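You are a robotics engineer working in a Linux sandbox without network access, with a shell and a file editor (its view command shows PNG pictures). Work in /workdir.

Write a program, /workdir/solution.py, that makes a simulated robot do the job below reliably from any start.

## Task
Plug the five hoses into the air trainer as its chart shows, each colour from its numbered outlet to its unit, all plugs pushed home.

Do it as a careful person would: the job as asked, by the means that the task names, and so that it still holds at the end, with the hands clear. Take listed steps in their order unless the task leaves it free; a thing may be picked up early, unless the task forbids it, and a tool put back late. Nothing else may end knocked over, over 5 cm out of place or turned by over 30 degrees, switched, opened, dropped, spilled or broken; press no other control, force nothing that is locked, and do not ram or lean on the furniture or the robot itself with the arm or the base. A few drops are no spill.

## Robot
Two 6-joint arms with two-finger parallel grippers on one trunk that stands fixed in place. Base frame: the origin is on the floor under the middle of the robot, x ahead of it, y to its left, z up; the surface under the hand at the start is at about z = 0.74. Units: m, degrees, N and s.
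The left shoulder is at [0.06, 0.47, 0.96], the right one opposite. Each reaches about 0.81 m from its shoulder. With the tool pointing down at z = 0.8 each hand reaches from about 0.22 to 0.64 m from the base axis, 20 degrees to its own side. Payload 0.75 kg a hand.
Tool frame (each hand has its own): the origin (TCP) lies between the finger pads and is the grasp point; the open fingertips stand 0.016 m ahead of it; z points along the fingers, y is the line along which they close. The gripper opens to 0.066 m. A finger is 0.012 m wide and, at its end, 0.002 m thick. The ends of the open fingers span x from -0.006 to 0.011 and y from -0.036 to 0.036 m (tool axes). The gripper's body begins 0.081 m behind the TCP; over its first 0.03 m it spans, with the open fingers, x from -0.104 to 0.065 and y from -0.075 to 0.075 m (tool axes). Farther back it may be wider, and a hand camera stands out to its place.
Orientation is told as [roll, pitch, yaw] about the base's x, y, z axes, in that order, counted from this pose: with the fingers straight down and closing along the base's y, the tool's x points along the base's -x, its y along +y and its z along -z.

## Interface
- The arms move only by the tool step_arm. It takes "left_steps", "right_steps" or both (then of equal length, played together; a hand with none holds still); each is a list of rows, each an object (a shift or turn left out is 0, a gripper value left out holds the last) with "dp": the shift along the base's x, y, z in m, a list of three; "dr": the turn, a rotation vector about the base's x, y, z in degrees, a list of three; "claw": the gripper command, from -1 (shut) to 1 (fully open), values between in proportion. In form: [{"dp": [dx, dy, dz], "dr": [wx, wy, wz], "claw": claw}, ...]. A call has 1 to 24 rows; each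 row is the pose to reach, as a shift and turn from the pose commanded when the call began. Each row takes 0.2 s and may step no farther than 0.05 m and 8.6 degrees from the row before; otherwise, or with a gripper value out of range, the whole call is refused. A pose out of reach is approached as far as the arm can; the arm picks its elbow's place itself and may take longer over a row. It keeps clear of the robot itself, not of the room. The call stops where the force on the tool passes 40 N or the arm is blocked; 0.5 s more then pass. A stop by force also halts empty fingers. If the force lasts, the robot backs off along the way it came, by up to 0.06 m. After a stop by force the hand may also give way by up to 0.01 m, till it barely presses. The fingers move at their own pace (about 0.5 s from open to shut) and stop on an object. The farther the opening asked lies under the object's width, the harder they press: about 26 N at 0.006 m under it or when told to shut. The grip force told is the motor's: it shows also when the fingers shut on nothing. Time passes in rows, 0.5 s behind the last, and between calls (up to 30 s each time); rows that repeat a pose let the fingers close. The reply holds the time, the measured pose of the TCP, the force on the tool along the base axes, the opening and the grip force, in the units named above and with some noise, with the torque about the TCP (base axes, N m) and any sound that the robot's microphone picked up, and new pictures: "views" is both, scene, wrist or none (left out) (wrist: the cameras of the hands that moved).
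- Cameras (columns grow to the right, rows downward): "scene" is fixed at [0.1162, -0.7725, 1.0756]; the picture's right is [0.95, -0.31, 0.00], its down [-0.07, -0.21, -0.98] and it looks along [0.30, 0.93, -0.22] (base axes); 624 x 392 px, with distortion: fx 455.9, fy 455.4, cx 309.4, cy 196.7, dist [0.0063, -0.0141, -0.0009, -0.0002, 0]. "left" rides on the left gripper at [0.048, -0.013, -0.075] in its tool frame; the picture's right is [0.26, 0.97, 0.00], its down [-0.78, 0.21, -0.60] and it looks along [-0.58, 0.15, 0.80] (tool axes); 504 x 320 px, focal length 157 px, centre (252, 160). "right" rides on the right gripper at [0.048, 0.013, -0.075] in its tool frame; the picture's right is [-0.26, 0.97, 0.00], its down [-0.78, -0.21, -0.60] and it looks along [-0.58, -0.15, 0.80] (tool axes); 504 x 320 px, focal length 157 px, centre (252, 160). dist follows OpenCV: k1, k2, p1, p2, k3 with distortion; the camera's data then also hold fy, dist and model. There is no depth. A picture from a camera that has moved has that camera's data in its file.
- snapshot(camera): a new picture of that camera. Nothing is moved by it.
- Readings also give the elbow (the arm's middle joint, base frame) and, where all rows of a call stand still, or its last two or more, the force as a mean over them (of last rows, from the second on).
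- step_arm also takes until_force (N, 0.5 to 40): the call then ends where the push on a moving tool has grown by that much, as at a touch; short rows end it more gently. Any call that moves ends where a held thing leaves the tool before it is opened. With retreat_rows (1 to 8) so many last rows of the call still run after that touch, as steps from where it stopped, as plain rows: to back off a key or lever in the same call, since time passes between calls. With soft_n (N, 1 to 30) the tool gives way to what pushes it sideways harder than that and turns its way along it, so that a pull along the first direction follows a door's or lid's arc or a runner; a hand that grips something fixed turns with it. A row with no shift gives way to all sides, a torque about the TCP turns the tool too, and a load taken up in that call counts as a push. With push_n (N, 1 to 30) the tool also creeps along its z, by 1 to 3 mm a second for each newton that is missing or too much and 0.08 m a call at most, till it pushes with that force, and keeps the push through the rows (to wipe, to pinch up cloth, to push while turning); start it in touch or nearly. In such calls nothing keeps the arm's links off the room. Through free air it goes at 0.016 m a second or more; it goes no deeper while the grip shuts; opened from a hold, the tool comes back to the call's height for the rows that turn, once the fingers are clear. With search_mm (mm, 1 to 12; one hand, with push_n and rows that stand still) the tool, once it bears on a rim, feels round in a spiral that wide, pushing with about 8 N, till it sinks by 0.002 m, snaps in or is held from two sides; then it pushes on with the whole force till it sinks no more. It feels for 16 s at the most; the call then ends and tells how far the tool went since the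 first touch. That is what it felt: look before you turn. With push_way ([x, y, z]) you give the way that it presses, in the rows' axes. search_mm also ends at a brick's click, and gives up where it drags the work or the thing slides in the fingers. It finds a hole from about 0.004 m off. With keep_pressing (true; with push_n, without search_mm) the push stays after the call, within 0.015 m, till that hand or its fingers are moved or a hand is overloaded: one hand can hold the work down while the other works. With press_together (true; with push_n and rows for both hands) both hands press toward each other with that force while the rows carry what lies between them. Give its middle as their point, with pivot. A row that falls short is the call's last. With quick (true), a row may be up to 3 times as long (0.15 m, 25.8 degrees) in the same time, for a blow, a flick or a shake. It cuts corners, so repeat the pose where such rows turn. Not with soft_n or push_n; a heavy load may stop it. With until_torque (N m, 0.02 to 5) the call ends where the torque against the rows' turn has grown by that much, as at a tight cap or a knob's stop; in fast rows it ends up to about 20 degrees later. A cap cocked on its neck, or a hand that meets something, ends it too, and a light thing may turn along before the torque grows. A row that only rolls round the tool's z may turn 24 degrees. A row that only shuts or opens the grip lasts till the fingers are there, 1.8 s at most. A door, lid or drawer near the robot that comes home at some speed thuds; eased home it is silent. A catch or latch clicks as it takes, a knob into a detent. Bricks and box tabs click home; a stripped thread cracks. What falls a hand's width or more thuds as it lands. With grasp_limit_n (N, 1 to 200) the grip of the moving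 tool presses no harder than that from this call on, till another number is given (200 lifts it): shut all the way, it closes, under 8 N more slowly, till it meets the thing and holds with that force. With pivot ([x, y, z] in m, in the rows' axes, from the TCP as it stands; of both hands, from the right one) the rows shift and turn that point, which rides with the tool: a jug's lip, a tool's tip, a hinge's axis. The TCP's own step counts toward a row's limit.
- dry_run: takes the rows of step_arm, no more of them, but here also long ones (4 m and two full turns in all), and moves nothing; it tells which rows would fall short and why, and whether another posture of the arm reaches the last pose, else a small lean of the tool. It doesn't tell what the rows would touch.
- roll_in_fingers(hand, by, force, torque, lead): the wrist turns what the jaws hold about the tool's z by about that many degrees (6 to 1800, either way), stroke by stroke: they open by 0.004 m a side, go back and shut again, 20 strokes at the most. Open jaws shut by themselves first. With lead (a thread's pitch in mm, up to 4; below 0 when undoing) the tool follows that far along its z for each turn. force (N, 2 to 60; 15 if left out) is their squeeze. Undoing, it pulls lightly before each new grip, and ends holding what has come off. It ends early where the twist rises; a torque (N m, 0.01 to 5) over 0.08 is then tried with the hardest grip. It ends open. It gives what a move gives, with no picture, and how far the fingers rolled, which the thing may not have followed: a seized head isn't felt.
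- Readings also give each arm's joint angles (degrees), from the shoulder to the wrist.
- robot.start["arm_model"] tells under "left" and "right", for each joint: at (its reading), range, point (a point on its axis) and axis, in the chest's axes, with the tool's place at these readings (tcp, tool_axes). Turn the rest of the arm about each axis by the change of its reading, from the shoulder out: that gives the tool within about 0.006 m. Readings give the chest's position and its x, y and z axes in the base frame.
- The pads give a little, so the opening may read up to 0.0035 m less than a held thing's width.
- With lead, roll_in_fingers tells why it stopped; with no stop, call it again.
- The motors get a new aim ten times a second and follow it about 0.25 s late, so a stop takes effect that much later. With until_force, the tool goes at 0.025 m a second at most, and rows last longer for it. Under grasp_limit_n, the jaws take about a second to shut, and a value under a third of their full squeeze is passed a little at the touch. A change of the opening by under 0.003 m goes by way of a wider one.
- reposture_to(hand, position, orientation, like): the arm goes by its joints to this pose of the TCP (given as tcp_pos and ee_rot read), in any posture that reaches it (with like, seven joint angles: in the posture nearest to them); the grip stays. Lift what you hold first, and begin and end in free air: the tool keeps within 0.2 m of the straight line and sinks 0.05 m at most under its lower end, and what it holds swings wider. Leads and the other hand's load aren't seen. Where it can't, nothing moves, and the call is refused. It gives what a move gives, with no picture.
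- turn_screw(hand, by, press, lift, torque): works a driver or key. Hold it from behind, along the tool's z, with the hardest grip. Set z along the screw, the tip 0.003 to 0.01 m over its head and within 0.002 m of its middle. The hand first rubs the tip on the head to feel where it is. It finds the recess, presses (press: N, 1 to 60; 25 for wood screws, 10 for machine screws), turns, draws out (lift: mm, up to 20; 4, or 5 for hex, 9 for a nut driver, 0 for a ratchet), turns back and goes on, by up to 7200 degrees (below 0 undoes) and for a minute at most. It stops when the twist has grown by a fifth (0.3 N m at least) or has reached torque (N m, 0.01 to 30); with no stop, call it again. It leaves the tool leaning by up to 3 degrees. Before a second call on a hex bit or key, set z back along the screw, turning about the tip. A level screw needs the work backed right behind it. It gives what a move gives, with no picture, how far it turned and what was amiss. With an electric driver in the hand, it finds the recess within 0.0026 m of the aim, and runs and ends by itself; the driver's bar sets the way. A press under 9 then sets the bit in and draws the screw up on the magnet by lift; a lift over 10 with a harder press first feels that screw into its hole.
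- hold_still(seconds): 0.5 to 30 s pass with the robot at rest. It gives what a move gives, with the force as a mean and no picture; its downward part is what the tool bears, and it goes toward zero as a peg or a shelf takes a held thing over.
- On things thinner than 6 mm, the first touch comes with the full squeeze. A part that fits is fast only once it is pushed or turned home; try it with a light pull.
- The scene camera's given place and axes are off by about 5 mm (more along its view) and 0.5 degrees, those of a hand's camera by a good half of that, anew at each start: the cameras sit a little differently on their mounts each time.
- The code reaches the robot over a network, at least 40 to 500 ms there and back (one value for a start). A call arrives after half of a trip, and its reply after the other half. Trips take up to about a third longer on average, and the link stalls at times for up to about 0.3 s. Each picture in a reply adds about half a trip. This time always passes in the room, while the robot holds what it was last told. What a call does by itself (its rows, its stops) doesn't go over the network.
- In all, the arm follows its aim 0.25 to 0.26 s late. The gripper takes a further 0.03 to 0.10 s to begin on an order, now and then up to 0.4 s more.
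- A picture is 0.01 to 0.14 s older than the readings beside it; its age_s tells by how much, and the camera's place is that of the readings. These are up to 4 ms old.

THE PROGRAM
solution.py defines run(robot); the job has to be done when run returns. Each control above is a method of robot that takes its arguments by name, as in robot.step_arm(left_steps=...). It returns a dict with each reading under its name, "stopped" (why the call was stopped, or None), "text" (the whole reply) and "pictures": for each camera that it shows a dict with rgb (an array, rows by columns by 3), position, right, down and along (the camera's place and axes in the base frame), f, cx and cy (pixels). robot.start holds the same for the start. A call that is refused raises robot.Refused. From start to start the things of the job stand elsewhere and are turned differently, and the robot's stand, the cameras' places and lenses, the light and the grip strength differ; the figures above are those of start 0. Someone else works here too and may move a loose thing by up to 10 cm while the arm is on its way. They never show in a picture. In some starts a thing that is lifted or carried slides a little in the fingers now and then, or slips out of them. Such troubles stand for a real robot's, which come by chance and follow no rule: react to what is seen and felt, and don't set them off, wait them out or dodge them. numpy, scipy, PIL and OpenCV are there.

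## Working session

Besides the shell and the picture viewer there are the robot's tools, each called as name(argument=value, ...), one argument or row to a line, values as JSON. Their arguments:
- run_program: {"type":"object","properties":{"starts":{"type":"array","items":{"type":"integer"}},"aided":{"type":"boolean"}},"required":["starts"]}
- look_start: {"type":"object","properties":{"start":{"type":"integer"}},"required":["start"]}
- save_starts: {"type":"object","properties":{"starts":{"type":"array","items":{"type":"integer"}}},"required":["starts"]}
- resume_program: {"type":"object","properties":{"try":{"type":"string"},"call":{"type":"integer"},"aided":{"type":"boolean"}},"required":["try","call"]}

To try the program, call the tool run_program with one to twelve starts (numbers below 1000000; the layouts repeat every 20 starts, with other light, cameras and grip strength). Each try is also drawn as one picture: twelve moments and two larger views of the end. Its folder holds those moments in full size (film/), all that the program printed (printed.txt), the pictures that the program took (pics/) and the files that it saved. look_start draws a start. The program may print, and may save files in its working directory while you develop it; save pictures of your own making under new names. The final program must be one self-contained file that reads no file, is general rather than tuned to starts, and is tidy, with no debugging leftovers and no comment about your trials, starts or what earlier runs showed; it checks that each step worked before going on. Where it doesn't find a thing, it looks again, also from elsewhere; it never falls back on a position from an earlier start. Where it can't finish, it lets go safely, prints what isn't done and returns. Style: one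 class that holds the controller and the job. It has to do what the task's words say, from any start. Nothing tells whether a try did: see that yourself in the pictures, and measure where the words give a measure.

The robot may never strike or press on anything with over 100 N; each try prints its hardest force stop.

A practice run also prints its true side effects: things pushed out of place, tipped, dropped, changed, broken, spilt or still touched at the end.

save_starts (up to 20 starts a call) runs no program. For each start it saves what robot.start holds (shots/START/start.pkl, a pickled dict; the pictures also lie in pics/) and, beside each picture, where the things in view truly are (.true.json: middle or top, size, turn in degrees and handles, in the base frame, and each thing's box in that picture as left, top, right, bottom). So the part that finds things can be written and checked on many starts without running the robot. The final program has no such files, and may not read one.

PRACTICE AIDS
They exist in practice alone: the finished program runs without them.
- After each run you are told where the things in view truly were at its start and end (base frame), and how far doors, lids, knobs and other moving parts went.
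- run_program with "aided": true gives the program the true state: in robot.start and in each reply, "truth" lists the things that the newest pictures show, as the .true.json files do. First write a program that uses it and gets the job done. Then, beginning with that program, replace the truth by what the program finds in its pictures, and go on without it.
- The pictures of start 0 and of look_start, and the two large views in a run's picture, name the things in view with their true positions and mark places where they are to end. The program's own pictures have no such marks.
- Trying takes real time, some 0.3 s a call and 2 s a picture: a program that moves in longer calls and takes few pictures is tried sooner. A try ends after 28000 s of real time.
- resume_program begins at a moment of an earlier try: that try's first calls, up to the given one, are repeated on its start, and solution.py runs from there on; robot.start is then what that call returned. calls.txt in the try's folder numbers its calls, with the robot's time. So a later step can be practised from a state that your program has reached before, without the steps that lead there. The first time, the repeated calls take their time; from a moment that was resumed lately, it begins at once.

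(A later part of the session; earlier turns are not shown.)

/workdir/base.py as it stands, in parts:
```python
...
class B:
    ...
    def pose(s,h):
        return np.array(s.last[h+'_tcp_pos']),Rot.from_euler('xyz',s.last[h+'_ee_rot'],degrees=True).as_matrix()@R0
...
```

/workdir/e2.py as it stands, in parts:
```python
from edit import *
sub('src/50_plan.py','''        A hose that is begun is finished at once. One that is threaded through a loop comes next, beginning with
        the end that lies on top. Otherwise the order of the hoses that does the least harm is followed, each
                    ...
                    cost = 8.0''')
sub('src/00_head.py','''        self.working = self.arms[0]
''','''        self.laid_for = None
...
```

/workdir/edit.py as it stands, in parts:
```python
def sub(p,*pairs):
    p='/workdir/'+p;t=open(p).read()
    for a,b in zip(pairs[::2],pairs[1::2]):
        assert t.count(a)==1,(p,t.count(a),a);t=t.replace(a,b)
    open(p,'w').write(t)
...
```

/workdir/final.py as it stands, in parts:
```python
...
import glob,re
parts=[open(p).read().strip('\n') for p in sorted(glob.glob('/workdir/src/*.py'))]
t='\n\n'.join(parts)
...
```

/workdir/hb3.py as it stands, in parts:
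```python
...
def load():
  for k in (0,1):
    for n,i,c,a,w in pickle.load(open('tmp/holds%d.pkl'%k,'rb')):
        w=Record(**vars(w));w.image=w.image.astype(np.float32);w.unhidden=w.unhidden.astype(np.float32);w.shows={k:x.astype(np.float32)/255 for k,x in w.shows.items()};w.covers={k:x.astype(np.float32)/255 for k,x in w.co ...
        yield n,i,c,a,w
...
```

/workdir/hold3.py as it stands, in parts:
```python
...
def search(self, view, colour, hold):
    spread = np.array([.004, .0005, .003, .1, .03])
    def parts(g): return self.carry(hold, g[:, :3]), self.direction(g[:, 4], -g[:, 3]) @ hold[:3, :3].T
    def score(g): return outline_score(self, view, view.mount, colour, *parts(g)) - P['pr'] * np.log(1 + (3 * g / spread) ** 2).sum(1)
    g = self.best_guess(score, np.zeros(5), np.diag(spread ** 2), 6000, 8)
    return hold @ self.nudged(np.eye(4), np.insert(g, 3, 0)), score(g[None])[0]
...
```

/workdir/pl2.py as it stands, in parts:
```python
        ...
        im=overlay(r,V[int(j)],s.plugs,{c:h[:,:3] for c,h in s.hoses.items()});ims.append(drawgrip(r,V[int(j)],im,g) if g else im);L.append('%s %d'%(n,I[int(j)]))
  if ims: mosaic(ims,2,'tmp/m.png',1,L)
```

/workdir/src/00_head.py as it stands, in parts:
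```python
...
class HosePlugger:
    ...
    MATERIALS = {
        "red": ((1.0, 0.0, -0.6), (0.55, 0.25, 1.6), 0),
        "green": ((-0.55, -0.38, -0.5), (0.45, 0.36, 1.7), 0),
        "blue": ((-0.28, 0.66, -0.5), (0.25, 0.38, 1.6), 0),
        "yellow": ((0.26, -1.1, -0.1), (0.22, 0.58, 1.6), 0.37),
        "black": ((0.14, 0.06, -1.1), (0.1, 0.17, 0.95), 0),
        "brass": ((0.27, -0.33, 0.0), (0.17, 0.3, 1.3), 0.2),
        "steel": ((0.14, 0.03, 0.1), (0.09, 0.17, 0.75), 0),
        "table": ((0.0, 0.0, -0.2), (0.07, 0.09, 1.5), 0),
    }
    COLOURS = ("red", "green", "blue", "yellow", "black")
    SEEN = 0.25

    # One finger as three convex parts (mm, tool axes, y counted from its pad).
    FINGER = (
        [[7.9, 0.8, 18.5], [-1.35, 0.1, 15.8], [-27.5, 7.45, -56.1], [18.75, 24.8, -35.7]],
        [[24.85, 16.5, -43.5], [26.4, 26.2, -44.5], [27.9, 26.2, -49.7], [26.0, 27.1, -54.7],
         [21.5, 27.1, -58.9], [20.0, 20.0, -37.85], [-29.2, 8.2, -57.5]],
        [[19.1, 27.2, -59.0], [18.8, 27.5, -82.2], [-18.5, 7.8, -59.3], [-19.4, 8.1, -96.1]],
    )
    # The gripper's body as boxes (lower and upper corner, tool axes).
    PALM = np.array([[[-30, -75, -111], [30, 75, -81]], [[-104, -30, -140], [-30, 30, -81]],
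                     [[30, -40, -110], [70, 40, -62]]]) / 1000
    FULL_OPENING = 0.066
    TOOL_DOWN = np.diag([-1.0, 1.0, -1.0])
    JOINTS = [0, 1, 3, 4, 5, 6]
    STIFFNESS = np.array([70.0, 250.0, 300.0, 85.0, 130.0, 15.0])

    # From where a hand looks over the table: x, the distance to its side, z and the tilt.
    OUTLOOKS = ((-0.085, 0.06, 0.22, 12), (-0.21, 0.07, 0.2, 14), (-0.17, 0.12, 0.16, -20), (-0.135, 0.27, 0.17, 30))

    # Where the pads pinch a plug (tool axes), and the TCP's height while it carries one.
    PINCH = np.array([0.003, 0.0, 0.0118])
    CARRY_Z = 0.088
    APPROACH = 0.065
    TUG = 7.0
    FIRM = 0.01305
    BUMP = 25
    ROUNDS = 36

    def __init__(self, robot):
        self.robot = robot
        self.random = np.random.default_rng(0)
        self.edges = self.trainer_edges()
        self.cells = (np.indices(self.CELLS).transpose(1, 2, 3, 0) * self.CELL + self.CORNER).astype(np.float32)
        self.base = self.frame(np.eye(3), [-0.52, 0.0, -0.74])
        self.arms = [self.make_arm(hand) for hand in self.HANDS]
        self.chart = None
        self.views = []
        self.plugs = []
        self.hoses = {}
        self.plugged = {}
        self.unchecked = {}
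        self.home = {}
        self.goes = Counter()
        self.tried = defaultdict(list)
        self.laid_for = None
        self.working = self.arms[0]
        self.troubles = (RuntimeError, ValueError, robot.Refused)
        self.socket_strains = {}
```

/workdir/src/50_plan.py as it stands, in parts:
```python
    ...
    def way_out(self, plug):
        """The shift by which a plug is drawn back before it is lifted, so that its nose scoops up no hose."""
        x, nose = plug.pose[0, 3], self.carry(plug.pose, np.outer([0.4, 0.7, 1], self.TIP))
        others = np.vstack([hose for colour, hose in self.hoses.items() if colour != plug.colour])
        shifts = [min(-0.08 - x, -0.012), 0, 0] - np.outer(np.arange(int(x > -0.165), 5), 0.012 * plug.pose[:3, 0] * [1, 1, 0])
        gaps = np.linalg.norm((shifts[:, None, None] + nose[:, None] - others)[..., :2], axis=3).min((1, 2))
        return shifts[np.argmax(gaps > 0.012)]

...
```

```bash
cd /workdir && cat > tmp/e.py <<'E'
import sys;sys.path.insert(0,'/workdir')
from edit import *
sub('src/00_head.py','''        "table": ((0.0, 0.0, -0.2), (0.07, 0.09, 1.5), 0),
''','','(RuntimeError, ValueError, robot.Refused)','(RuntimeError, ValueError, IndexError, cv2.error, robot.Refused)',
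'''    # Where the pads pinch a plug (tool axes), and the TCP's height while it carries one.
    PINCH = np.array([0.003, 0.0, 0.0118])
    CARRY_Z = 0.088
    APPROACH = 0.065
    TUG = 7.0
    FIRM = 0.01305
    BUMP = 25
    ROUNDS = 36
''','''    PINCH = np.array([0.003, 0.0, 0.0118])  # where the pads pinch a plug (tool axes)
    CARRY_Z = 0.088  # the TCP's height while it carries a plug
    APPROACH = 0.065  # the last stretch to a grip, along the fingers
    FIRM = 0.01305  # the least opening at which a plug is held round its full width
    BUMP = 25  # the force that ends a move close to things
    TUG = 7.0  # the cost of pulling at a hose instead of taking its plug
    ROUNDS = 36  # the most grips that are tried in all
''','''    COLOURS = ("red", "green", "blue", "yellow", "black")
    SEEN = 0.25
''','''    COLOURS = ("red", "green", "blue", "yellow", "black")
    SEEN = 0.25  # the least score of something that is really there
''','''    JOINTS = [0, 1, 3, 4, 5, 6]
    STIFFNESS = np.array([70.0, 250.0, 300.0, 85.0, 130.0, 15.0])
''','''
    # The joint readings that move, and how stiff these joints are (N m per radian).
    JOINTS = [0, 1, 3, 4, 5, 6]
    STIFFNESS = np.array([70.0, 250.0, 300.0, 85.0, 130.0, 15.0])
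''')
sub('src/50_plan.py','''        shifts = [min(-0.08 - x, -0.012), 0, 0] - np.outer(np.arange(int(x > -0.165), 5), 0.012 * plug.pose[:3, 0] * [1, 1, 0])
''','''        lengths = 0.012 * np.arange(int(x > -0.165), 5)
        shifts = [min(-0.08 - x, -0.012), 0, 0] - np.outer(lengths, plug.pose[:3, 0] * [1, 1, 0])
''')
E
python tmp/e.py; python final.py; cat src/20_loc.py; sed -n '1,49p;72,100p' src/25_gp.py
```

```text
uncalled __init__
1761 lines
    # ----------------------------------------------------------------- cameras

    def finger_outlines(self, view, mount):
        """The corners of the fingers' parts in a picture."""
        return [self.project(view, (np.array(part) / 1000 + [0, view.opening / 2, 0]) * [1, side, 1], mount)
                for side in (-1, 1) for part in self.FINGER]

    def finger_mask(self, view, mount):
        mask = np.zeros(view.image.shape[:2], np.uint8)
        for corners in self.finger_outlines(view, mount):
            cv2.fillConvexPoly(mask, cv2.convexHull((corners * 16).astype(np.int32)), 1, shift=4)
        return mask

    def find_edges(self, view, pixels, normals, tints, reach):
        """Offset along each normal at which its tint drops most, and the contrast there."""
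        offsets = np.arange(-reach - 1.5, reach + 1.6, 0.5)
        colours = self.sample(view.image, pixels[:, None] + normals[:, None] * offsets[:, None])
        profile = (colours * tints[:, None]).sum(-1) / (colours.mean((1, 2))[:, None] + 10)
        drop = -ndimage.gaussian_filter1d(profile, 1.2, axis=1, order=1, mode="nearest")[:, 2:-2]
        offsets = offsets[3:-3]
        left, middle, right = drop[:, :-2], drop[:, 1:-1], drop[:, 2:]
        peaks = np.where((middle >= left) & (middle > right), middle, 0)
        best = np.arange(len(pixels)), np.argmax(peaks * np.exp(-0.5 * (offsets / reach) ** 2), 1)
        bend = np.maximum(2 * middle[best] - left[best] - right[best], 1e-9)
        return offsets[best[1]] + 0.25 * np.clip((right[best] - left[best]) / bend, -1, 1), 4 * peaks[best]

    def finger_rim(self, view, mount, reach):
        """Points on the rim of the dark shape that lies within some pixels of where the fingers should be."""
        light = cv2.GaussianBlur(view.image.max(2), (0, 0), 0.8)
        expected = self.finger_mask(view, mount) > 0
        room = np.maximum(np.percentile(light[~expected], 60), ndimage.maximum_filter(light, 21))
        solid = ndimage.binary_fill_holes(ndimage.binary_opening(2 * light < np.median(light[expected]) + room))
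        rim = solid & ~ndimage.binary_erosion(solid) & (ndimage.distance_transform_edt(~expected) < reach)
        rows, columns = (index[::3] + 6 for index in np.nonzero(rim[6:-6, 6:-6]))
        slope = np.stack(np.gradient(ndimage.gaussian_filter(solid * 1.0, 1.5))[::-1], -1)
        pixels, normals = np.c_[columns, rows], -self.unit(slope[rows, columns])
        offset, _ = self.find_edges(view, pixels, normals, np.full((len(rows), 3), -1.0), 2.0)
        return pixels + normals * offset[:, None]

    def calibrate_mount(self, arm, views):
        """Find the camera's true place on the hand from the fingers' outlines; return whether they fit."""
        spread, change = np.full(6, 0.003), np.zeros(6)

        def misfit(guess):
            mount = self.nudged(arm.mount, guess)
            return np.concatenate([
                np.min([self.hull_distance(rim, part) for part in self.finger_outlines(view, mount)], 0)
                for view, rim in zip(views, rims)])

        for reach in (40, 12):
            rims = [self.finger_rim(view, self.nudged(arm.mount, change), reach) for view in views]
            shifts = product(np.arange(-3, 4) * reach * 1e-4, repeat=3)
            change = max((change + [*shift, 0, 0, 0] for shift in shifts),
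                         key=lambda guess: np.sum(np.abs(misfit(guess)) < reach / 8))
            for scale in np.geomspace(reach / 8, 0.3, 16):
                miss, slope = self.slopes(misfit, change, 1e-6)
                weighted = slope.T / (scale ** 2 + miss ** 2) / (1 + (miss / (4 * scale)) ** 2) / 9
                change -= np.linalg.solve(weighted @ slope + np.diag(spread ** -2),
                                          weighted @ miss + change / spread ** 2)
        if np.sum(np.abs(miss) < 0.6) < 130 * len(views):
            return False
        arm.mount = self.nudged(arm.mount, change)
        return True

    # ------------------------------------------------- locating at the trainer

    def trainer_edges(self):
        """Points on the trainer's printed edges, with outward normals and the tint that drops there."""
        bright, yellow, grey = np.full(3, 1 / 3), np.array([0.7, 0.7, -1.4]), np.array([0.6, -1.5, 0.0])
        rows = []

        def line(x, start, end, tint, depth, spacing):
            start, end = np.array(start), np.array(end)
            count = max(1, round(np.linalg.norm(end - start) / spacing))
            along = self.unit(end - start)
            for share in (np.arange(count) + 0.8) / (count + 0.6):
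                rows.append([x, *(start + share * (end - start)), 0, along[1], -along[0], *tint, depth])

        def box(x, y0, y1, z0, z1, *look):
            corners = [(y0, z0), (y1, z0), (y1, z1), (y0, z1)]
            for start, end in zip(corners, corners[1:] + corners[:1]):
                line(x, start, end, *look)

        for index, y in enumerate(self.SOCKET_Y):
            for radius, count, tint in ((0.00933, 20, yellow), (0.00303, 10, -bright)):
                for angle in np.arange(count) * 2 * np.pi / count:
                    out = np.array([0, np.cos(angle), np.sin(angle)])
                    rows.append([*([0, y, self.SOCKET_Z] + radius * out), *out, *tint, 0.003])
            if index in self.OUTLETS:
                box(0, y - 0.01124, y + 0.01124, 0.0657, 0.0881, bright, 0.002, 0.0045)
            else:
                line(0, (y - 0.0295, 0.0693), (y + 0.0295, 0.0693), 2 * bright, 0.002, 0.0045)
                line(0, (y + 0.0295, 0.0866), (y - 0.0295, 0.0866), 2 * bright, 0.002, 0.0045)
        for z in self.CHART_ROWS_Z:
            box(self.CHART_X, -0.02, 0.1025, z - 0.00465, z + 0.00465, [-0.2, -0.2, -0.6], 0.0045, 0.008)
        box(self.CHART_X, -0.1722, 0.2381, 0.12585, 0.3462, bright, 0.004, 0.01)
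        line(0.0008, (-0.276, 0), (0.345, 0), grey, 0.004, 0.008)
        rows = np.array(rows)
        return Record(points=rows[:, :3], normals=rows[:, 3:6], tints=rows[:, 6:9], depths=rows[:, 9:])

    def visible_edges(self, view, camera):
        """Which of the trainer's edge points are neither behind the fingers nor the valves."""
        points, eye = self.edges.points, camera[:3, 3]
        over_valves = eye[2] + (points[:, 2] - eye[2]) * (0.02 - eye[0]) / (points[:, 0] - eye[0]) > 0.115
        return (self.sample(view.clear, self.project(view, points, camera)) > 0.99) & (
            over_valves | (points[:, 0] < 0.01))

    def search_trainer(self, view, tool, covariance):
        """A rough correction of the tool's pose that lays the trainer over the picture."""
        edges = self.edges
        points, tints = edges.points[::3], edges.tints[::3]
        across = (edges.normals * edges.depths)[::3]
        precision = np.linalg.inv(covariance)

        def score(changes):
            poses = np.tile(tool, (len(changes), 1, 1))
            poses[:, :3, :3] = Rotation.from_rotvec(changes[:, 3:]).as_matrix() @ tool[:3, :3]
            poses[:, :3, 3] += changes[:, :3]
            inner, outer = (self.project(view, points + s * across, poses @ view.arm.mount) for s in (-1, 1))
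            inside, outside = self.sample(view.image, inner), self.sample(view.image, outer)
            contrast = ((inside - outside) * tints).sum(-1) / ((inside + outside).mean(-1) / 2 + 10)
            seen = self.sample(view.clear, inner) * self.sample(view.clear, outer)
            surprise = ((changes @ precision) * changes).sum(1)
            return (np.clip(contrast / 0.4, -0.5, 1) * seen).sum(1) - 0.3 * surprise

        return self.best_guess(score, np.zeros(6), 2 * covariance, 9000 if covariance[1, 1] > 1e-4 else 1500, 10)

    def fit_trainer(self, view, tool, covariance, change):
        """Refine a correction of the tool's pose on the trainer's edges."""
        edges, precision = self.edges, np.linalg.inv(covariance)
        for reach in (4.0, 3.0, 2.5, 2.0, 1.5, 1.5):
            camera = self.nudged(tool, change) @ view.arm.mount
            use = np.flatnonzero(self.visible_edges(view, camera))
            if len(use) < 20:
                return None
            points = edges.points[use]
            pixels, slope = self.slopes(
                lambda c: self.project(view, points, self.nudged(tool, c) @ view.arm.mount), change, 1e-6)
            along, out = (self.project(view, points + 1e-4 * way, camera) - pixels
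                          for way in (np.cross(edges.normals[use], [1, 0, 0]), edges.normals[use]))
            normals = self.unit(along)[:, ::-1] * [1, -1]
            size = (normals * out).sum(1) * edges.depths[use, 0] / 1e-4
            normals *= np.sign(size)[:, None]
            offset, contrast = self.find_edges(view, pixels, normals, edges.tints[use], reach)
            trust = np.clip((contrast - 0.05) / 0.15, 0, 1) * np.clip(np.abs(size) / 2, 0, 1) ** 2
            slope = (slope * normals[:, :, None]).sum(1)
            wanted = offset + slope @ change
            for scale in (reach, reach / 2, reach / 3):
                miss = wanted - slope @ change
                weighted = slope.T * trust / (1 + (miss / scale) ** 2) ** 2 / 0.6 ** 2
                change = np.linalg.solve(weighted @ slope + precision, weighted @ wanted)
        matched = (np.abs(wanted - slope @ change) < 0.7) & (contrast > 0.1)
        return Record(change=change, information=weighted @ slope, pull=weighted @ wanted,
                      matched=int(matched.sum()), share=matched.mean())

    # ---------------------------------------------- correcting the pose readings

    def posture(self, arm, joints):
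        """What the error of a pose reading depends on: joint offsets, sag and the arm's stand."""
        pose, jacobian = self.forward(arm, joints)
        pose = self.base @ pose
        jacobian = np.kron(np.eye(2), self.base[:3, :3]) @ jacobian
        stand = np.eye(6)
        stand[:3, 3:] = np.cross(np.eye(3), pose[:3, 3]).T
        basis = np.hstack([jacobian * [0.008, 0.003, 0.005, 0.03, 0.025, 0.045],
                           jacobian[:, 1:3] * jacobian[2, 1:3] * 0.005,
                           stand * [0.007, 0.007, 0.005, 0.003, 0.003, 0.02],
                           np.vstack([np.zeros((3, 3)), pose[:3, :3]]) * 0.002])
        return Record(joints=joints, pose=pose, basis=basis)

    @staticmethod
    def error_covariance(these, those):
        """How the reading errors of two lists of postures go together."""
        apart = ((np.array([p.joints for p in these])[:, None] - [p.joints for p in those]) ** 2).sum(-1)
        alike = np.exp(-apart / 2) + 0.3 * np.exp(-apart / 0.05)
        return (np.vstack([p.basis for p in these]) @ np.vstack([p.basis for p in those]).T
                + np.kron(alike, np.diag([0.0004 ** 2] * 3 + [0.0016 ** 2] * 3)))

    def learn_error(self, arm, posture, error, information):
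        """Add a measured reading error to the arm's Gaussian-process model."""
        posture.error = error
        posture.noise = np.linalg.inv(information + np.eye(6)) + np.diag([1e-4 ** 2] * 3 + [7e-4 ** 2] * 3)
        arm.fixes = arm.fixes[:6] + arm.fixes[6:][-30:] + [posture]
        gram = self.error_covariance(arm.fixes, arm.fixes)
        for index, fix in enumerate(arm.fixes):
            gram[6 * index:6 * index + 6, 6 * index:6 * index + 6] += fix.noise
        arm.gram = gram
        arm.weights = np.linalg.solve(gram, np.concatenate([fix.error for fix in arm.fixes]))

    def expected_error(self, arm, posture):
        return self.error_covariance([posture], arm.fixes) @ arm.weights if arm.fixes else np.zeros(6)

    def tool(self, arm, joints=None):
        """The tool's true pose in the trainer's frame."""
        posture = self.posture(arm, arm.joints if joints is None else joints)
        return self.nudged(posture.pose, self.expected_error(arm, posture))

    def joints_for(self, arm, pose, joints, rounds=3):
        """Joint angles near the given ones that truly put the tool at a pose; None if out of reach."""
        for _ in range(rounds):
            aim = self.forward(arm, joints)[0] @ np.linalg.inv(self.tool(arm, joints)) @ pose
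            joints, reached = self.inverse(arm, aim, joints)
        return joints if reached else None

        unsure = np.trace(covariance[:3, :3]) > 0.002 ** 2 or np.trace(covariance[3:, 3:]) > 0.012 ** 2
        fit = self.fit_trainer(view, tool, covariance,
                               self.search_trainer(view, tool, covariance) if unsure else np.zeros(6))
        view.located = fit is not None and fit.matched >= (100 if unsure else 30) and fit.share > 0.45
        if view.located:
            change = np.linalg.solve(fit.information + 0.01 * np.linalg.inv(covariance), fit.pull)
            self.learn_error(arm, posture, self.twist(posture.pose, self.nudged(tool, change)), fit.information)
        view.tool = self.tool(arm, view.joints)
        view.camera = view.tool @ arm.mount
        return view

    def photograph(self, arm):
        picture = self.robot.snapshot(camera=arm.name)["pictures"][arm.name]
        view = Record(arm=arm, image=picture["rgb"].astype(np.float32), focal=picture["f"],
                      centre=np.array([picture["cx"], picture["cy"]]) - 0.5,
                      joints=arm.joints, opening=arm.opening)
        free = 1 - self.finger_mask(view, arm.mount)
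        view.unhidden, view.clear = (
            cv2.erode(free, np.ones((size, size)), borderValue=0).astype(np.float32) for size in (3, 7))
        return view

    def look(self, arm):
        view = self.locate(self.photograph(arm))
        self.classify(view)
        return view
```

```bash
cd /workdir && cp -r src src_v11 && cp solution.py final_v11.py && md5sum solution.py; grep -n -E "open\(|pickle|truth|print\(" solution.py
```

```text
9a8873a207ec562e819da935ad949019  solution.py
1750:            print(f"Not done: no hose is plugged in, because {trouble}.")
1756:        print(f"Not done: not home at both ends: {', '.join(undone)}." if undone else "All ten plugs are home.")
```

run_program(
  starts=[200,201,202,203,204,205,206,207,208,209],
)

```text
start 200: the program ran to its end; ended at 1752 s after 894 calls; force stops 2, the hardest at 44 N; side effects: none; picture: runs/028_start200/film.png
truly, at the start (base frame, m): green trainer hose middle [0.365, 0.045, 0.744]; green hose plug middle [0.411, 0.148, 0.747], turned -59.0 degrees; green hose plug middle [0.438, 0.102, 0.747], turned -59.0 degrees; yellow trainer hose middle [0.297, -0.129, 0.744]; yellow hose plug middle [0.373, -0.045, 0.747], turned -78.0 degrees; yellow hose plug middle [0.385, -0.098, 0.747], turned -78.0 degrees; red trainer hose middle [0.33, 0.221, 0.744]; red hose plug middle [0.398, 0.312, 0.747], turned -72.0 degrees; red hose plug middle [0.414, 0.26, 0.747], turned -72.0 degrees; blue trainer hose middle [0.347, -0.023, 0.746]; blue hose plug middle [0.444, 0.02, 0.747], turned -77.0 degrees; blue hose plug middle [0.456, -0.033, 0.747], turned -78.0 degrees; black trainer hose middle [0.344, -0.271, 0.744]; black hose plug middle [0.444, -0.22,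 0.747], turned -98.0 degrees; black hose plug middle [0.436, -0.273, 0.747], turned -98.0 degrees; caddy end piece middle [0.435, 0.413, 0.83], turned -90.0 degrees
truly, at the end (base frame, m): green trainer hose middle [0.404, 0.128, 0.783]; green hose plug middle [0.49, 0.25, 0.788], turned -89.0 degrees; green hose plug middle [0.49, 0.02, 0.788], turned -92.0 degrees; yellow trainer hose middle [0.396, -0.124, 0.78]; yellow hose plug middle [0.49, -0.017, 0.788], turned -88.0 degrees; yellow hose plug middle [0.49, -0.204, 0.788], turned -91.0 degrees; red trainer hose middle [0.403, 0.053, 0.793]; red hose plug middle [0.49, 0.175, 0.788], turned -89.0 degrees; red hose plug middle [0.49, -0.052, 0.788], turned -93.0 degrees; blue trainer hose middle [0.399, 0.023, 0.774]; blue hose plug middle [0.49, 0.1, 0.787], turned -89.0 degrees; blue hose plug middle [0.49, -0.088, 0.788], turned -91.0 degrees; black trainer hose middle [0.395, -0.221, 0.775]; black hose plug middle [0.49, -0.125, 0.788], turned -89.0 degrees; black hose plug middle [0.49, -0.284, 0.788], turned -91.0 degrees; caddy end piece middle [0.435, 0.413, 0.83], turned -90.0 degrees
All ten plugs are home.

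start 201: the program ran to its end; ended at 1852 s after 915 calls; force stops 0; side effects: none; picture: runs/028_start201/film.png
truly, at the start (base frame, m): green trainer hose middle [0.328, 0.163, 0.744]; green hose plug middle [0.392, 0.256, 0.747], turned -70.0 degrees; green hose plug middle [0.411, 0.205, 0.747], turned -69.0 degrees; yellow trainer hose middle [0.298, -0.073, 0.744]; yellow hose plug middle [0.363, 0.017, 0.747], turned -70.0 degrees; yellow hose plug middle [0.361, -0.011, 0.747], turned -54.0 degrees; red trainer hose middle [0.312, 0.417, 0.744]; red hose plug middle [0.425, 0.426, 0.747], turned -121.0 degrees; red hose plug middle [0.397, 0.379, 0.747], turned -121.0 degrees; blue trainer hose middle [0.282, 0.057, 0.746]; blue hose plug middle [0.373, 0.124, 0.748], turned -88.0 degrees; blue hose plug middle [0.374, 0.072, 0.747], turned -87.0 degrees; black trainer hose middle [0.417, -0.281, 0.738]; black hose plug middle [0.409, -0.17, 0.748], turned -26.0 degrees; black hose plug middle [0.376, -0.211, 0.749], turned 13.0 degrees; caddy end piece middle [0.435, 0.513, 0.83], turned -90.0 degrees
truly, at the end (base frame, m): green trainer hose middle [0.404, 0.227, 0.78]; green hose plug middle [0.49, 0.349, 0.788], turned -88.0 degrees; green hose plug middle [0.49, 0.12, 0.788], turned -92.0 degrees; yellow trainer hose middle [0.398, -0.024, 0.771]; yellow hose plug middle [0.49, 0.083, 0.787], turned -89.0 degrees; yellow hose plug middle [0.49, -0.104, 0.788], turned -92.0 degrees; red trainer hose middle [0.403, 0.152, 0.784]; red hose plug middle [0.49, 0.274, 0.788], turned -88.0 degrees; red hose plug middle [0.49, 0.048, 0.788], turned -92.0 degrees; blue trainer hose middle [0.398, 0.093, 0.775]; blue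 hose plug middle [0.49, 0.2, 0.788], turned -89.0 degrees; blue hose plug middle [0.49, 0.012, 0.788], turned -92.0 degrees; black trainer hose middle [0.409, -0.096, 0.769]; black hose plug middle [0.49, -0.184, 0.788], turned -92.0 degrees; black hose plug middle [0.49, -0.026, 0.788], turned -88.0 degrees; caddy end piece middle [0.435, 0.513, 0.83], turned -90.0 degrees
All ten plugs are home.

start 202: the program ran to its end; ended at 1551 s after 787 calls; force stops 0; side effects: none; picture: runs/028_start202/film.png
truly, at the start (base frame, m): green trainer hose middle [0.342, 0.085, 0.746]; green hose plug middle [0.403, 0.179, 0.748], turned -68.0 degrees; green hose plug middle [0.418, 0.136, 0.747], turned -65.0 degrees; yellow trainer hose middle [0.319, -0.156, 0.744]; yellow hose plug middle [0.399, -0.075, 0.747], turned -74.0 degrees; yellow hose plug middle [0.414, -0.127, 0.747], turned -74.0 degrees; red trainer hose middle [0.324, 0.194, 0.744]; red hose plug middle [0.374, 0.295, 0.747], turned -62.0 degrees; red hose plug middle [0.4, 0.248, 0.747], turned -62.0 degrees; blue trainer hose middle [0.341, 0.029, 0.746]; blue hose plug middle [0.454, 0.039, 0.747], turned -118.0 degrees; blue hose plug middle [0.426, -0.006, 0.747], turned -118.0 degrees; black trainer hose middle [0.294, -0.296, 0.744]; black hose plug middle [0.342, -0.194, 0.747], turned -61.0 degrees; black hose plug middle [0.369, -0.241, 0.747], turned -61.0 degrees; caddy end piece middle [0.435, 0.413, 0.83], turned -90.0 degrees
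truly, at the end (base frame, m): green trainer hose middle [0.405, 0.143, 0.784]; green hose plug middle [0.49, 0.019, 0.788], turned 89.0 degrees; green hose plug middle [0.49, 0.249, 0.788], turned 92.0 degrees; yellow trainer hose middle [0.396, -0.119, 0.774]; yellow hose plug middle [0.49, -0.017, 0.788], turned -90.0 degrees; yellow hose plug middle [0.49, -0.204, 0.788], turned -92.0 degrees; red trainer hose middle [0.403, 0.053, 0.79]; red hose plug middle [0.49, 0.175, 0.788], turned -89.0 degrees; red hose plug middle [0.49, -0.053, 0.788], turned -92.0 degrees; blue trainer hose middle [0.397, -0.007, 0.779]; blue hose plug middle [0.49, 0.1, 0.788], turned -89.0 degrees; blue hose plug middle [0.49, -0.088, 0.788], turned -92.0 degrees; black trainer hose middle [0.396, -0.221, 0.768]; black hose plug middle [0.49, -0.125, 0.788], turned -89.0 degrees; black hose plug middle [0.49, -0.285, 0.788], turned -91.0 degrees; caddy end piece middle [0.435, 0.413, 0.83], turned -90.0 degrees
All ten plugs are home.

start 203: the program ran to its end; ended at 1488 s after 677 calls; force stops 0; side effects: none; picture: runs/028_start203/film.png
truly, at the start (base frame, m): green trainer hose middle [0.361, 0.018, 0.749]; green hose plug middle [0.428, 0.105, 0.747], turned -59.0 degrees; green hose plug middle [0.456, 0.059, 0.747], turned -59.0 degrees; yellow trainer hose middle [0.342, -0.205, 0.744]; yellow hose plug middle [0.424, -0.126, 0.747], turned -82.0 degrees; yellow hose plug middle [0.432, -0.18, 0.747], turned -81.0 degrees; red trainer hose middle [0.311, 0.164, 0.744]; red hose plug middle [0.41, 0.219, 0.747], turned -96.0 degrees; red hose plug middle [0.404, 0.165, 0.747], turned -96.0 degrees; blue trainer hose middle [0.317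, -0.03, 0.744]; blue hose plug middle [0.427, -0.008, 0.747], turned -114.0 degrees; blue hose plug middle [0.406, -0.057, 0.747], turned -114.0 degrees; black trainer hose middle [0.363, -0.362, 0.744]; black hose plug middle [0.432, -0.272, 0.747], turned -73.0 degrees; black hose plug middle [0.448, -0.324, 0.747], turned -73.0 degrees; caddy end piece middle [0.485, 0.363, 0.83], turned -90.0 degrees
truly, at the end (base frame, m): green trainer hose middle [0.451, 0.082, 0.778]; green hose plug middle [0.54, 0.2, 0.788], turned -89.0 degrees; green hose plug middle [0.54, -0.03, 0.788], turned -92.0 degrees; yellow trainer hose middle [0.447, -0.174, 0.775]; yellow hose plug middle [0.54, -0.067, 0.788], turned -89.0 degrees; yellow hose plug middle [0.54, -0.254, 0.788], turned -92.0 degrees; red trainer hose middle [0.453, 0.003, 0.784]; red hose plug middle [0.54, 0.125, 0.788], turned -89.0 degrees; red hose plug middle [0.54, -0.102, 0.788], turned -92.0 degrees; blue trainer hose middle [0.447, -0.057, 0.777]; blue hose plug middle [0.54, 0.05, 0.788], turned -89.0 degrees; blue hose plug middle [0.54, -0.139, 0.788], turned -92.0 degrees; black trainer hose middle [0.447, -0.27, 0.768]; black hose plug middle [0.54, -0.175, 0.788], turned -89.0 degrees; black hose plug middle [0.54, -0.335, 0.788], turned -91.0 degrees; caddy end piece middle [0.485, 0.363, 0.83], turned -90.0 degrees
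All ten plugs are home.

start 204: the program ran to its end; ended at 1568 s after 840 calls; force stops 0; side effects: none; picture: runs/028_start204/film.png
truly, at the start (base frame, m): green trainer hose middle [0.338, 0.165, 0.744]; green hose plug middle [0.44, 0.211, 0.747], turned -102.0 degrees; green hose plug middle [0.43, 0.158, 0.747], turned -101.0 degrees; yellow trainer hose middle [0.307, -0.047, 0.747]; yellow hose plug middle [0.421, -0.034, 0.747], turned -118.0 degrees; yellow hose plug middle [0.393, -0.082, 0.747], turned -119.0 degrees; red trainer hose middle [0.253, 0.198, 0.744]; red hose plug middle [0.325, 0.289, 0.747], turned -72.0 degrees; red hose plug middle [0.342, 0.228, 0.747], turned -77.0 degrees; blue trainer hose middle [0.313, 0.006, 0.746]; blue hose plug middle [0.407, 0.068, 0.748], turned -91.0 degrees; blue hose plug middle [0.403, 0.024, 0.748], turned -87.0 degrees; black trainer hose middle [0.311, -0.202, 0.744]; black hose plug middle [0.421, -0.175, 0.747], turned -112.0 degrees; black hose plug middle [0.401, -0.225, 0.747], turned -112.0 degrees; caddy end piece middle [0.435, 0.463, 0.83], turned -90.0 degrees
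truly, at the end (base frame, m): green trainer hose middle [0.405, 0.178, 0.776]; green hose plug middle [0.49, 0.3, 0.788], turned -89.0 degrees; green hose plug middle [0.49, 0.07, 0.788], turned -92.0 degrees; yellow trainer hose middle [0.397, -0.074, 0.777]; yellow hose plug middle [0.49, 0.033, 0.788], turned -89.0 degrees; yellow hose plug middle [0.49, -0.155, 0.788], turned -91.0 degrees; red trainer hose middle [0.403, 0.102, 0.786]; red hose plug middle [0.489, 0.224, 0.788], turned -88.0 degrees; red hose plug middle [0.49, -0.002, 0.788], turned -92.0 degrees; blue trainer hose middle [0.398, 0.067, 0.781]; blue hose plug middle [0.49, -0.039, 0.788], turned 89.0 degrees; blue hose plug middle [0.49, 0.149, 0.788], turned 92.0 degrees; black trainer hose middle [0.396, -0.171, 0.771]; black hose plug middle [0.49, -0.075, 0.788], turned -90.0 degrees; black hose plug middle [0.49, -0.235, 0.788], turned -91.0 degrees; caddy end piece middle [0.435, 0.463, 0.83], turned -90.0 degrees
All ten plugs are home.

start 205: the program ran to its end; ended at 1164 s after 620 calls; force stops 0; side effects: none; picture: runs/028_start205/film.png
truly, at the start (base frame, m): green trainer hose middle [0.333, 0.184, 0.744]; green hose plug middle [0.438, 0.226, 0.747], turned -103.0 degrees; green hose plug middle [0.425, 0.173, 0.747], turned -103.0 degrees; yellow trainer hose middle [0.333, -0.051, 0.744]; yellow hose plug middle [0.44, -0.013, 0.747], turned -106.0 degrees; yellow hose plug middle [0.425, -0.065, 0.747], turned -106.0 degrees; red trainer hose middle [0.296, 0.273, 0.744]; red hose plug middle [0.396, 0.326, 0.747], turned -97.0 degrees; red hose plug middle [0.389, 0.272, 0.747], turned -97.0 degrees; blue trainer hose middle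 [0.312, 0.024, 0.744]; blue hose plug middle [0.39, 0.106, 0.747], turned -79.0 degrees; blue hose plug middle [0.4, 0.053, 0.747], turned -79.0 degrees; black trainer hose middle [0.352, -0.274, 0.744]; black hose plug middle [0.396, -0.17, 0.747], turned -58.0 degrees; black hose plug middle [0.425, -0.216, 0.747], turned -58.0 degrees; caddy end piece middle [0.435, 0.463, 0.83], turned -90.0 degrees
truly, at the end (base frame, m): green trainer hose middle [0.404, 0.178, 0.782]; green hose plug middle [0.49, 0.3, 0.788], turned -90.0 degrees; green hose plug middle [0.49, 0.07, 0.788], turned -92.0 degrees; yellow trainer hose middle [0.397, -0.074, 0.775]; yellow hose plug middle [0.49, 0.033, 0.788], turned -88.0 degrees; yellow hose plug middle [0.49, -0.154, 0.788], turned -92.0 degrees; red trainer hose middle [0.403, 0.103, 0.787]; red hose plug middle [0.49, 0.225, 0.788], turned -90.0 degrees; red hose plug middle [0.49, -0.002, 0.788], turned -91.0 degrees; blue trainer hose middle [0.397, 0.044, 0.777]; blue hose plug middle [0.49, 0.15, 0.788], turned -89.0 degrees; blue hose plug middle [0.49, -0.038, 0.788], turned -92.0 degrees; black trainer hose middle [0.397, -0.171, 0.768]; black hose plug middle [0.49, -0.075, 0.788], turned -89.0 degrees; black hose plug middle [0.49, -0.234, 0.788], turned -91.0 degrees; caddy end piece middle [0.435, 0.463, 0.83], turned -90.0 degrees
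All ten plugs are home.

start 206: the program ran to its end; ended at 1341 s after 704 calls; force stops 0; side effects: none; picture: runs/028_start206/film.png
truly, at the start (base frame, m): green trainer hose middle [0.336, 0.017, 0.744]; green hose plug middle [0.404, 0.107, 0.747], turned -72.0 degrees; green hose plug middle [0.421, 0.056, 0.747], turned -72.0 degrees; yellow trainer hose middle [0.296, -0.172, 0.746]; yellow hose plug middle [0.394, -0.113, 0.748], turned -94.0 degrees; yellow hose plug middle [0.39, -0.175, 0.747], turned -98.0 degrees; red trainer hose middle [0.276, 0.186, 0.744]; red hose plug middle [0.365, 0.256, 0.747], turned -87.0 degrees; red hose plug middle [0.367, 0.202, 0.747], turned -87.0 degrees; blue trainer hose middle [0.347, -0.079, 0.744]; blue hose plug middle [0.425, 0.003, 0.747], turned -79.0 degrees; blue hose plug middle [0.435, -0.051, 0.747], turned -79.0 degrees; black trainer hose middle [0.364, -0.319, 0.744]; black hose plug middle [0.456, -0.254, 0.747], turned -90.0 degrees; black hose plug middle [0.456, -0.308, 0.747], turned -90.0 degrees; caddy end piece middle [0.435, 0.363, 0.83], turned -90.0 degrees
truly, at the end (base frame, m): green trainer hose middle [0.404, 0.078, 0.781]; green hose plug middle [0.49, 0.2, 0.788], turned -89.0 degrees; green hose plug middle [0.49, -0.03, 0.788], turned -93.0 degrees; yellow trainer hose middle [0.398, -0.174, 0.773]; yellow hose plug middle [0.49, -0.067, 0.787], turned -90.0 degrees; yellow hose plug middle [0.49, -0.254, 0.788], turned -92.0 degrees; red trainer hose middle [0.403, 0.003, 0.787]; red hose plug middle [0.49, 0.125, 0.788], turned -89.0 degrees; red hose plug middle [0.49, -0.102, 0.788], turned -93.0 degrees; blue trainer hose middle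 [0.398, -0.055, 0.775]; blue hose plug middle [0.49, 0.05, 0.788], turned -89.0 degrees; blue hose plug middle [0.49, -0.139, 0.788], turned -91.0 degrees; black trainer hose middle [0.396, -0.271, 0.77]; black hose plug middle [0.49, -0.175, 0.788], turned -89.0 degrees; black hose plug middle [0.49, -0.334, 0.788], turned -92.0 degrees; caddy end piece middle [0.435, 0.363, 0.83], turned -90.0 degrees
All ten plugs are home.

start 207: the program ran to its end; ended at 1216 s after 665 calls; force stops 0; side effects: none; picture: runs/028_start207/film.png
truly, at the start (base frame, m): green trainer hose middle [0.285, 0.094, 0.744]; green hose plug middle [0.397, 0.102, 0.747], turned -121.0 degrees; green hose plug middle [0.369, 0.056, 0.747], turned -121.0 degrees; yellow trainer hose middle [0.26, -0.161, 0.744]; yellow hose plug middle [0.367, -0.127, 0.747], turned -108.0 degrees; yellow hose plug middle [0.351, -0.178, 0.747], turned -107.0 degrees; red trainer hose middle [0.334, 0.181, 0.744]; red hose plug middle [0.439, 0.224, 0.747], turned -103.0 degrees; red hose plug middle [0.427, 0.171, 0.747], turned -103.0 degrees; blue trainer hose middle [0.329, -0.058, 0.744]; blue hose plug middle [0.439, -0.031, 0.747], turned -111.0 degrees; blue hose plug middle [0.419, -0.081, 0.747], turned -111.0 degrees; black trainer hose middle [0.339, -0.328, 0.744]; black hose plug middle [0.434, -0.267, 0.747], turned -93.0 degrees; black hose plug middle [0.431, -0.321, 0.747], turned -93.0 degrees; caddy end piece middle [0.435, 0.363, 0.83], turned -90.0 degrees
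truly, at the end (base frame, m): green trainer hose middle [0.405, 0.076, 0.787]; green hose plug middle [0.49, 0.2, 0.788], turned -90.0 degrees; green hose plug middle [0.49, -0.031, 0.788], turned -91.0 degrees; yellow trainer hose middle [0.397, -0.174, 0.776]; yellow hose plug middle [0.49, -0.068, 0.788], turned -88.0 degrees; yellow hose plug middle [0.49, -0.254, 0.788], turned -92.0 degrees; red trainer hose middle [0.403, 0.003, 0.787]; red hose plug middle [0.49, 0.125, 0.788], turned -89.0 degrees; red hose plug middle [0.49, -0.102, 0.788], turned -93.0 degrees; blue trainer hose middle [0.397, -0.056, 0.78]; blue hose plug middle [0.49, 0.05, 0.788], turned -89.0 degrees; blue hose plug middle [0.49, -0.139, 0.788], turned -91.0 degrees; black trainer hose middle [0.395, -0.272, 0.772]; black hose plug middle [0.49, -0.175, 0.788], turned -89.0 degrees; black hose plug middle [0.49, -0.335, 0.788], turned -91.0 degrees; caddy end piece middle [0.435, 0.363, 0.83], turned -90.0 degrees
All ten plugs are home.

start 208: the program ran to its end; ended at 1373 s after 731 calls; force stops 0; side effects: none; picture: runs/028_start208/film.png
truly, at the start (base frame, m): green trainer hose middle [0.279, 0.256, 0.744]; green hose plug middle [0.392, 0.261, 0.747], turned -123.0 degrees; green hose plug middle [0.363, 0.215, 0.747], turned -123.0 degrees; yellow trainer hose middle [0.351, -0.033, 0.747]; yellow hose plug middle [0.432, 0.043, 0.747], turned -67.0 degrees; yellow hose plug middle [0.453, -0.006, 0.747], turned -67.0 degrees; red trainer hose middle [0.363, 0.288, 0.751]; red hose plug middle [0.435, 0.374, 0.747], turned -74.0 degrees; red hose plug middle [0.45, 0.322, 0.747], turned -74.0 degrees; blue trainer hose middle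 [0.283, 0.024, 0.744]; blue hose plug middle [0.345, 0.119, 0.747], turned -68.0 degrees; blue hose plug middle [0.365, 0.069, 0.747], turned -68.0 degrees; black trainer hose middle [0.319, -0.144, 0.744]; black hose plug middle [0.394, -0.06, 0.747], turned -77.0 degrees; black hose plug middle [0.406, -0.113, 0.747], turned -77.0 degrees; caddy end piece middle [0.435, 0.513, 0.83], turned -90.0 degrees
truly, at the end (base frame, m): green trainer hose middle [0.413, 0.221, 0.789]; green hose plug middle [0.49, 0.35, 0.788], turned -90.0 degrees; green hose plug middle [0.49, 0.12, 0.788], turned -92.0 degrees; yellow trainer hose middle [0.393, -0.014, 0.776]; yellow hose plug middle [0.49, 0.083, 0.788], turned -89.0 degrees; yellow hose plug middle [0.49, -0.104, 0.788], turned -92.0 degrees; red trainer hose middle [0.403, 0.154, 0.781]; red hose plug middle [0.49, 0.275, 0.788], turned -89.0 degrees; red hose plug middle [0.49, 0.048, 0.788], turned -92.0 degrees; blue trainer hose middle [0.397, 0.093, 0.78]; blue hose plug middle [0.49, 0.2, 0.788], turned -89.0 degrees; blue hose plug middle [0.49, 0.011, 0.788], turned -91.0 degrees; black trainer hose middle [0.395, -0.122, 0.772]; black hose plug middle [0.49, -0.026, 0.788], turned -88.0 degrees; black hose plug middle [0.49, -0.185, 0.788], turned -91.0 degrees; caddy end piece middle [0.435, 0.513, 0.83], turned -90.0 degrees
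All ten plugs are home.

start 209: the program ran to its end; ended at 1212 s after 672 calls; force stops 0; side effects: none; picture: runs/028_start209/film.png
truly, at the start (base frame, m): green trainer hose middle [0.328, 0.135, 0.744]; green hose plug middle [0.429, 0.186, 0.747], turned -98.0 degrees; green hose plug middle [0.421, 0.133, 0.747], turned -99.0 degrees; yellow trainer hose middle [0.332, -0.087, 0.744]; yellow hose plug middle [0.433, -0.036, 0.747], turned -87.0 degrees; yellow hose plug middle [0.435, -0.09, 0.747], turned -87.0 degrees; red trainer hose middle [0.341, 0.266, 0.744]; red hose plug middle [0.401, 0.361, 0.747], turned -68.0 degrees; red hose plug middle [0.422, 0.311, 0.747], turned -68.0 degrees; blue trainer hose middle [0.252, 0.014, 0.744]; blue hose plug middle [0.345, 0.077, 0.747], turned -90.0 degrees; blue hose plug middle [0.344, 0.025, 0.747], turned -90.0 degrees; black trainer hose middle [0.248, -0.192, 0.744]; black hose plug middle [0.35, -0.143, 0.747], turned -100.0 degrees; black hose plug middle [0.341, -0.196, 0.747], turned -100.0 degrees; caddy end piece middle [0.435, 0.463, 0.83], turned -90.0 degrees
truly, at the end (base frame, m): green trainer hose middle [0.405, 0.177, 0.776]; green hose plug middle [0.49, 0.07, 0.788], turned -92.0 degrees; yellow trainer hose middle [0.396, -0.067, 0.771]; yellow hose plug middle [0.49, 0.033, 0.788], turned -89.0 degrees; yellow hose plug middle [0.49, -0.154, 0.788], turned -92.0 degrees; red trainer hose middle [0.403, 0.102, 0.783]; red hose plug middle [0.49, 0.225, 0.788], turned -89.0 degrees; red hose plug middle [0.49, -0.002, 0.788], turned -92.0 degrees; blue trainer hose middle [0.397, 0.043, 0.78]; blue hose plug middle [0.49, 0.15, 0.788],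 turned -89.0 degrees; blue hose plug middle [0.49, -0.038, 0.788], turned -92.0 degrees; black trainer hose middle [0.395, -0.171, 0.774]; black hose plug middle [0.49, -0.075, 0.788], turned -90.0 degrees; black hose plug middle [0.49, -0.235, 0.788], turned -90.0 degrees; caddy end piece middle [0.435, 0.463, 0.83], turned -90.0 degrees; caddy knob middle [0.295, 0.475, 0.751], turned -90.0 degrees
All ten plugs are home.
```

```bash
cd /workdir; ls runs/028_start209 runs/028_start209/film; ls runs/028_start209/pics | grep png | tail -11 | tr '\n' ' '; head -c 600 runs/028_start200/calls.txt; echo; for d in runs/028_*; do grep -i -E "stop|left the tool|block|pop|thud" $d/calls.txt | cut -c1-150 | sed "s|^|${d#runs/028_} |"; done | head -30
```

```text
runs/028_start209:
calls.txt
film
film.png
pics
printed.txt
solution.py

runs/028_start209/film:
00_0s.png
01_36s.png
02_83s.png
03_138s.png
04_201s.png
05_292s.png
06_373s.png
07_520s.png
08_727s.png
09_899s.png
10_1055s.png
11_1212s.png
687_left.png 707_left.png 709_left.png 711_left.png 713_left.png 715_left.png 717_left.png 720_right.png 722_right.png 724_right.png 726_right.png 1 4.5 s step_arm
2 4.6 s snapshot
3 5.9 s step_arm
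4 6.1 s snapshot
5 11.1 s step_arm
6 11.3 s snapshot
7 12.6 s step_arm
8 12.8 s snapshot
9 17.5 s step_arm
10 17.6 s snapshot
11 24.6 s step_arm
12 24.8 s snapshot
13 27.3 s step_arm
14 27.5 s snapshot
15 30.1 s step_arm
16 30.3 s snapshot
17 32.5 s step_arm
18 32.6 s snapshot
19 34.6 s step_arm
20 34.8 s snapshot
21 36.6 s step_arm
22 36.8 s snapshot
23 41.2 s step_arm
24 45.7 s step_arm
25 45.9 s snapshot
26 50.5 s step_arm
27 50.7 s snapshot
28 53.0 s step_arm
29 53.2 s snapshot
30 55.6 s step_arm
31 55.8 s snapshot
32 57.6 s step_arm
33 57
```

```bash
cd /workdir && cat > seats.py <<'E'
"seats.py RUN_start... : the last ten close views (one per socket), cropped"
import sys,glob,cv2,numpy as np,re
rows=[]
for n in sys.argv[1:]:
    F=sorted(glob.glob('runs/%s/pics/*.png'%n),key=lambda f:int(re.findall(r'(\d+)_\w+.png',f)[0]))[-10:]
    rows.append(np.hstack([cv2.imread(f)[::-1,::-1][110:230,195:325] if 'left' in f else cv2.imread(f)[::-1,::-1][110:230,180:310] for f in F]))
    rows[-1]=cv2.putText(np.ascontiguousarray(rows[-1]),n[-3:],(2,14),0,.5,(255,0,255),1)
cv2.imwrite('tmp/m.png',np.vstack(rows))
E
python seats.py 028_start209 028_start204 028_start200; cat runs/028_start200/printed.txt | head -5; ls runs/028_start200/pics | head -5; cat runs/028_start200/pics/$(ls runs/028_start200/pics | grep json | tail -1) | head -c 400
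```

```text
All ten plugs are home.
000_left.json
000_left.png
000_right.json
000_right.png
000_scene.json
{"position": [0.4139, -0.261, 0.8975], "right": [0.3248, 0.9421, 0.0834], "down": [0.6385, -0.2835, 0.7155], "along": [0.6978, -0.1792, -0.6935], "f": 157.4, "cx": 252.0, "cy": 160.0, "age_s": 0.031}
```

View /workdir/tmp/m.png

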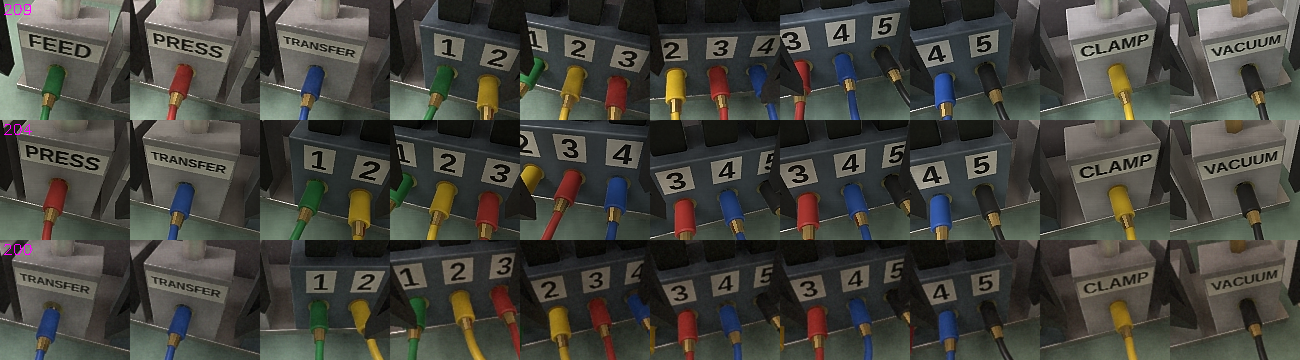

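```bash
cd /workdir && cat > rp.py <<'E'
import glob,re,sys,collections
C=collections.Counter()
for d in sorted(glob.glob('runs/02[0-7]_*')):
    try: L=open(d+'/dev.txt').read().split('\n')
    except: continue
    for i,l in enumerate(L):
        if 'PUSH AGAIN' in l:
            m=re.search(r'true\((\S+)',L[i-1]);snap=False
            for k in L[i+1:]:
                if ' seat ' in k: break
                snap|='repush' in k and 'True' in k
            if m: C[round(float(m[1])),snap]+=1
print(sorted(C.items()))
E
python rp.py; cat > story.py <<'E'
"story.py RUN_start : close pictures only"
import sys,glob,json,re,numpy as np
F=sorted(glob.glob('runs/%s/pics/*.json'%sys.argv[1]),key=lambda f:int(re.findall(r'(\d+)_\w+.json',f)[0]));o=[]
for f in F:
    j=json.load(open(f));p=j['position']
    if p[2]<.925: o.append('%s(%.0f %.0f %.0f)'%(f.split('/')[-1][:-5].replace('_left','L').replace('_right','R'),*np.array(p)*100))
print(' '.join(o))
E
python story.py 028_start200
```

```text
[((-21, True), 1), ((-20, False), 1), ((-18, False), 1), ((-18, True), 1), ((-17, False), 1), ((-17, True), 4), ((-16, False), 1), ((-15, False), 3), ((-14, False), 4), ((-14, True), 1), ((-13, False), 23), ((-12, False), 50)]
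023L(38 8 89) 025L(38 15 89) 028L(38 22 90) 039R(38 -18 90) 041R(38 -26 90) 073R(32 -24 87) 088R(37 -26 83) 113R(41 -26 90) 141R(34 -21 88) 156R(38 -11 85) 177R(41 -10 90) 205L(33 -2 86) 221L(37 8 84) 239L(41 8 89) 266R(35 5 88) 280R(39 -7 86) 301R(41 -7 90) 327R(26 -12 87) 366R(24 -12 86) 380R(37 -19 83) 403R(41 -18 89) 427R(29 -16 88) 442R(39 -1 86) 461R(41 -0 90) 487L(32 7 86) 500L(38 22 83) 518L(41 22 89) 542L(36 18 87) 557L(38 1 84) 580L(41 3 89) 605L(31 21 87) 617L(38 -5 84) 636R(41 -3 89) 660R(33 -12 89) 697L(21 1 88) 699L(28 5 91) 701L(23 12 90) 705R(33 -14 89) 740R(32 -15 89) 778L(29 -6 86) 819R(32 -11 89) 859L(28 -7 86) 874L(38 16 84) 896L(42 15 89) 898L(41 22 90) 900L(41 15 89) 902L(41 7 89) 922L(41 7 89) 924L(41 3 89) 927R(41 -0 89) 929R(41 -3 90) 931R(41 -7 90) 950R(41 -6 90) 952R(41 -10 90) 954R(41 -18 90) 956R(41 -26 90)
```

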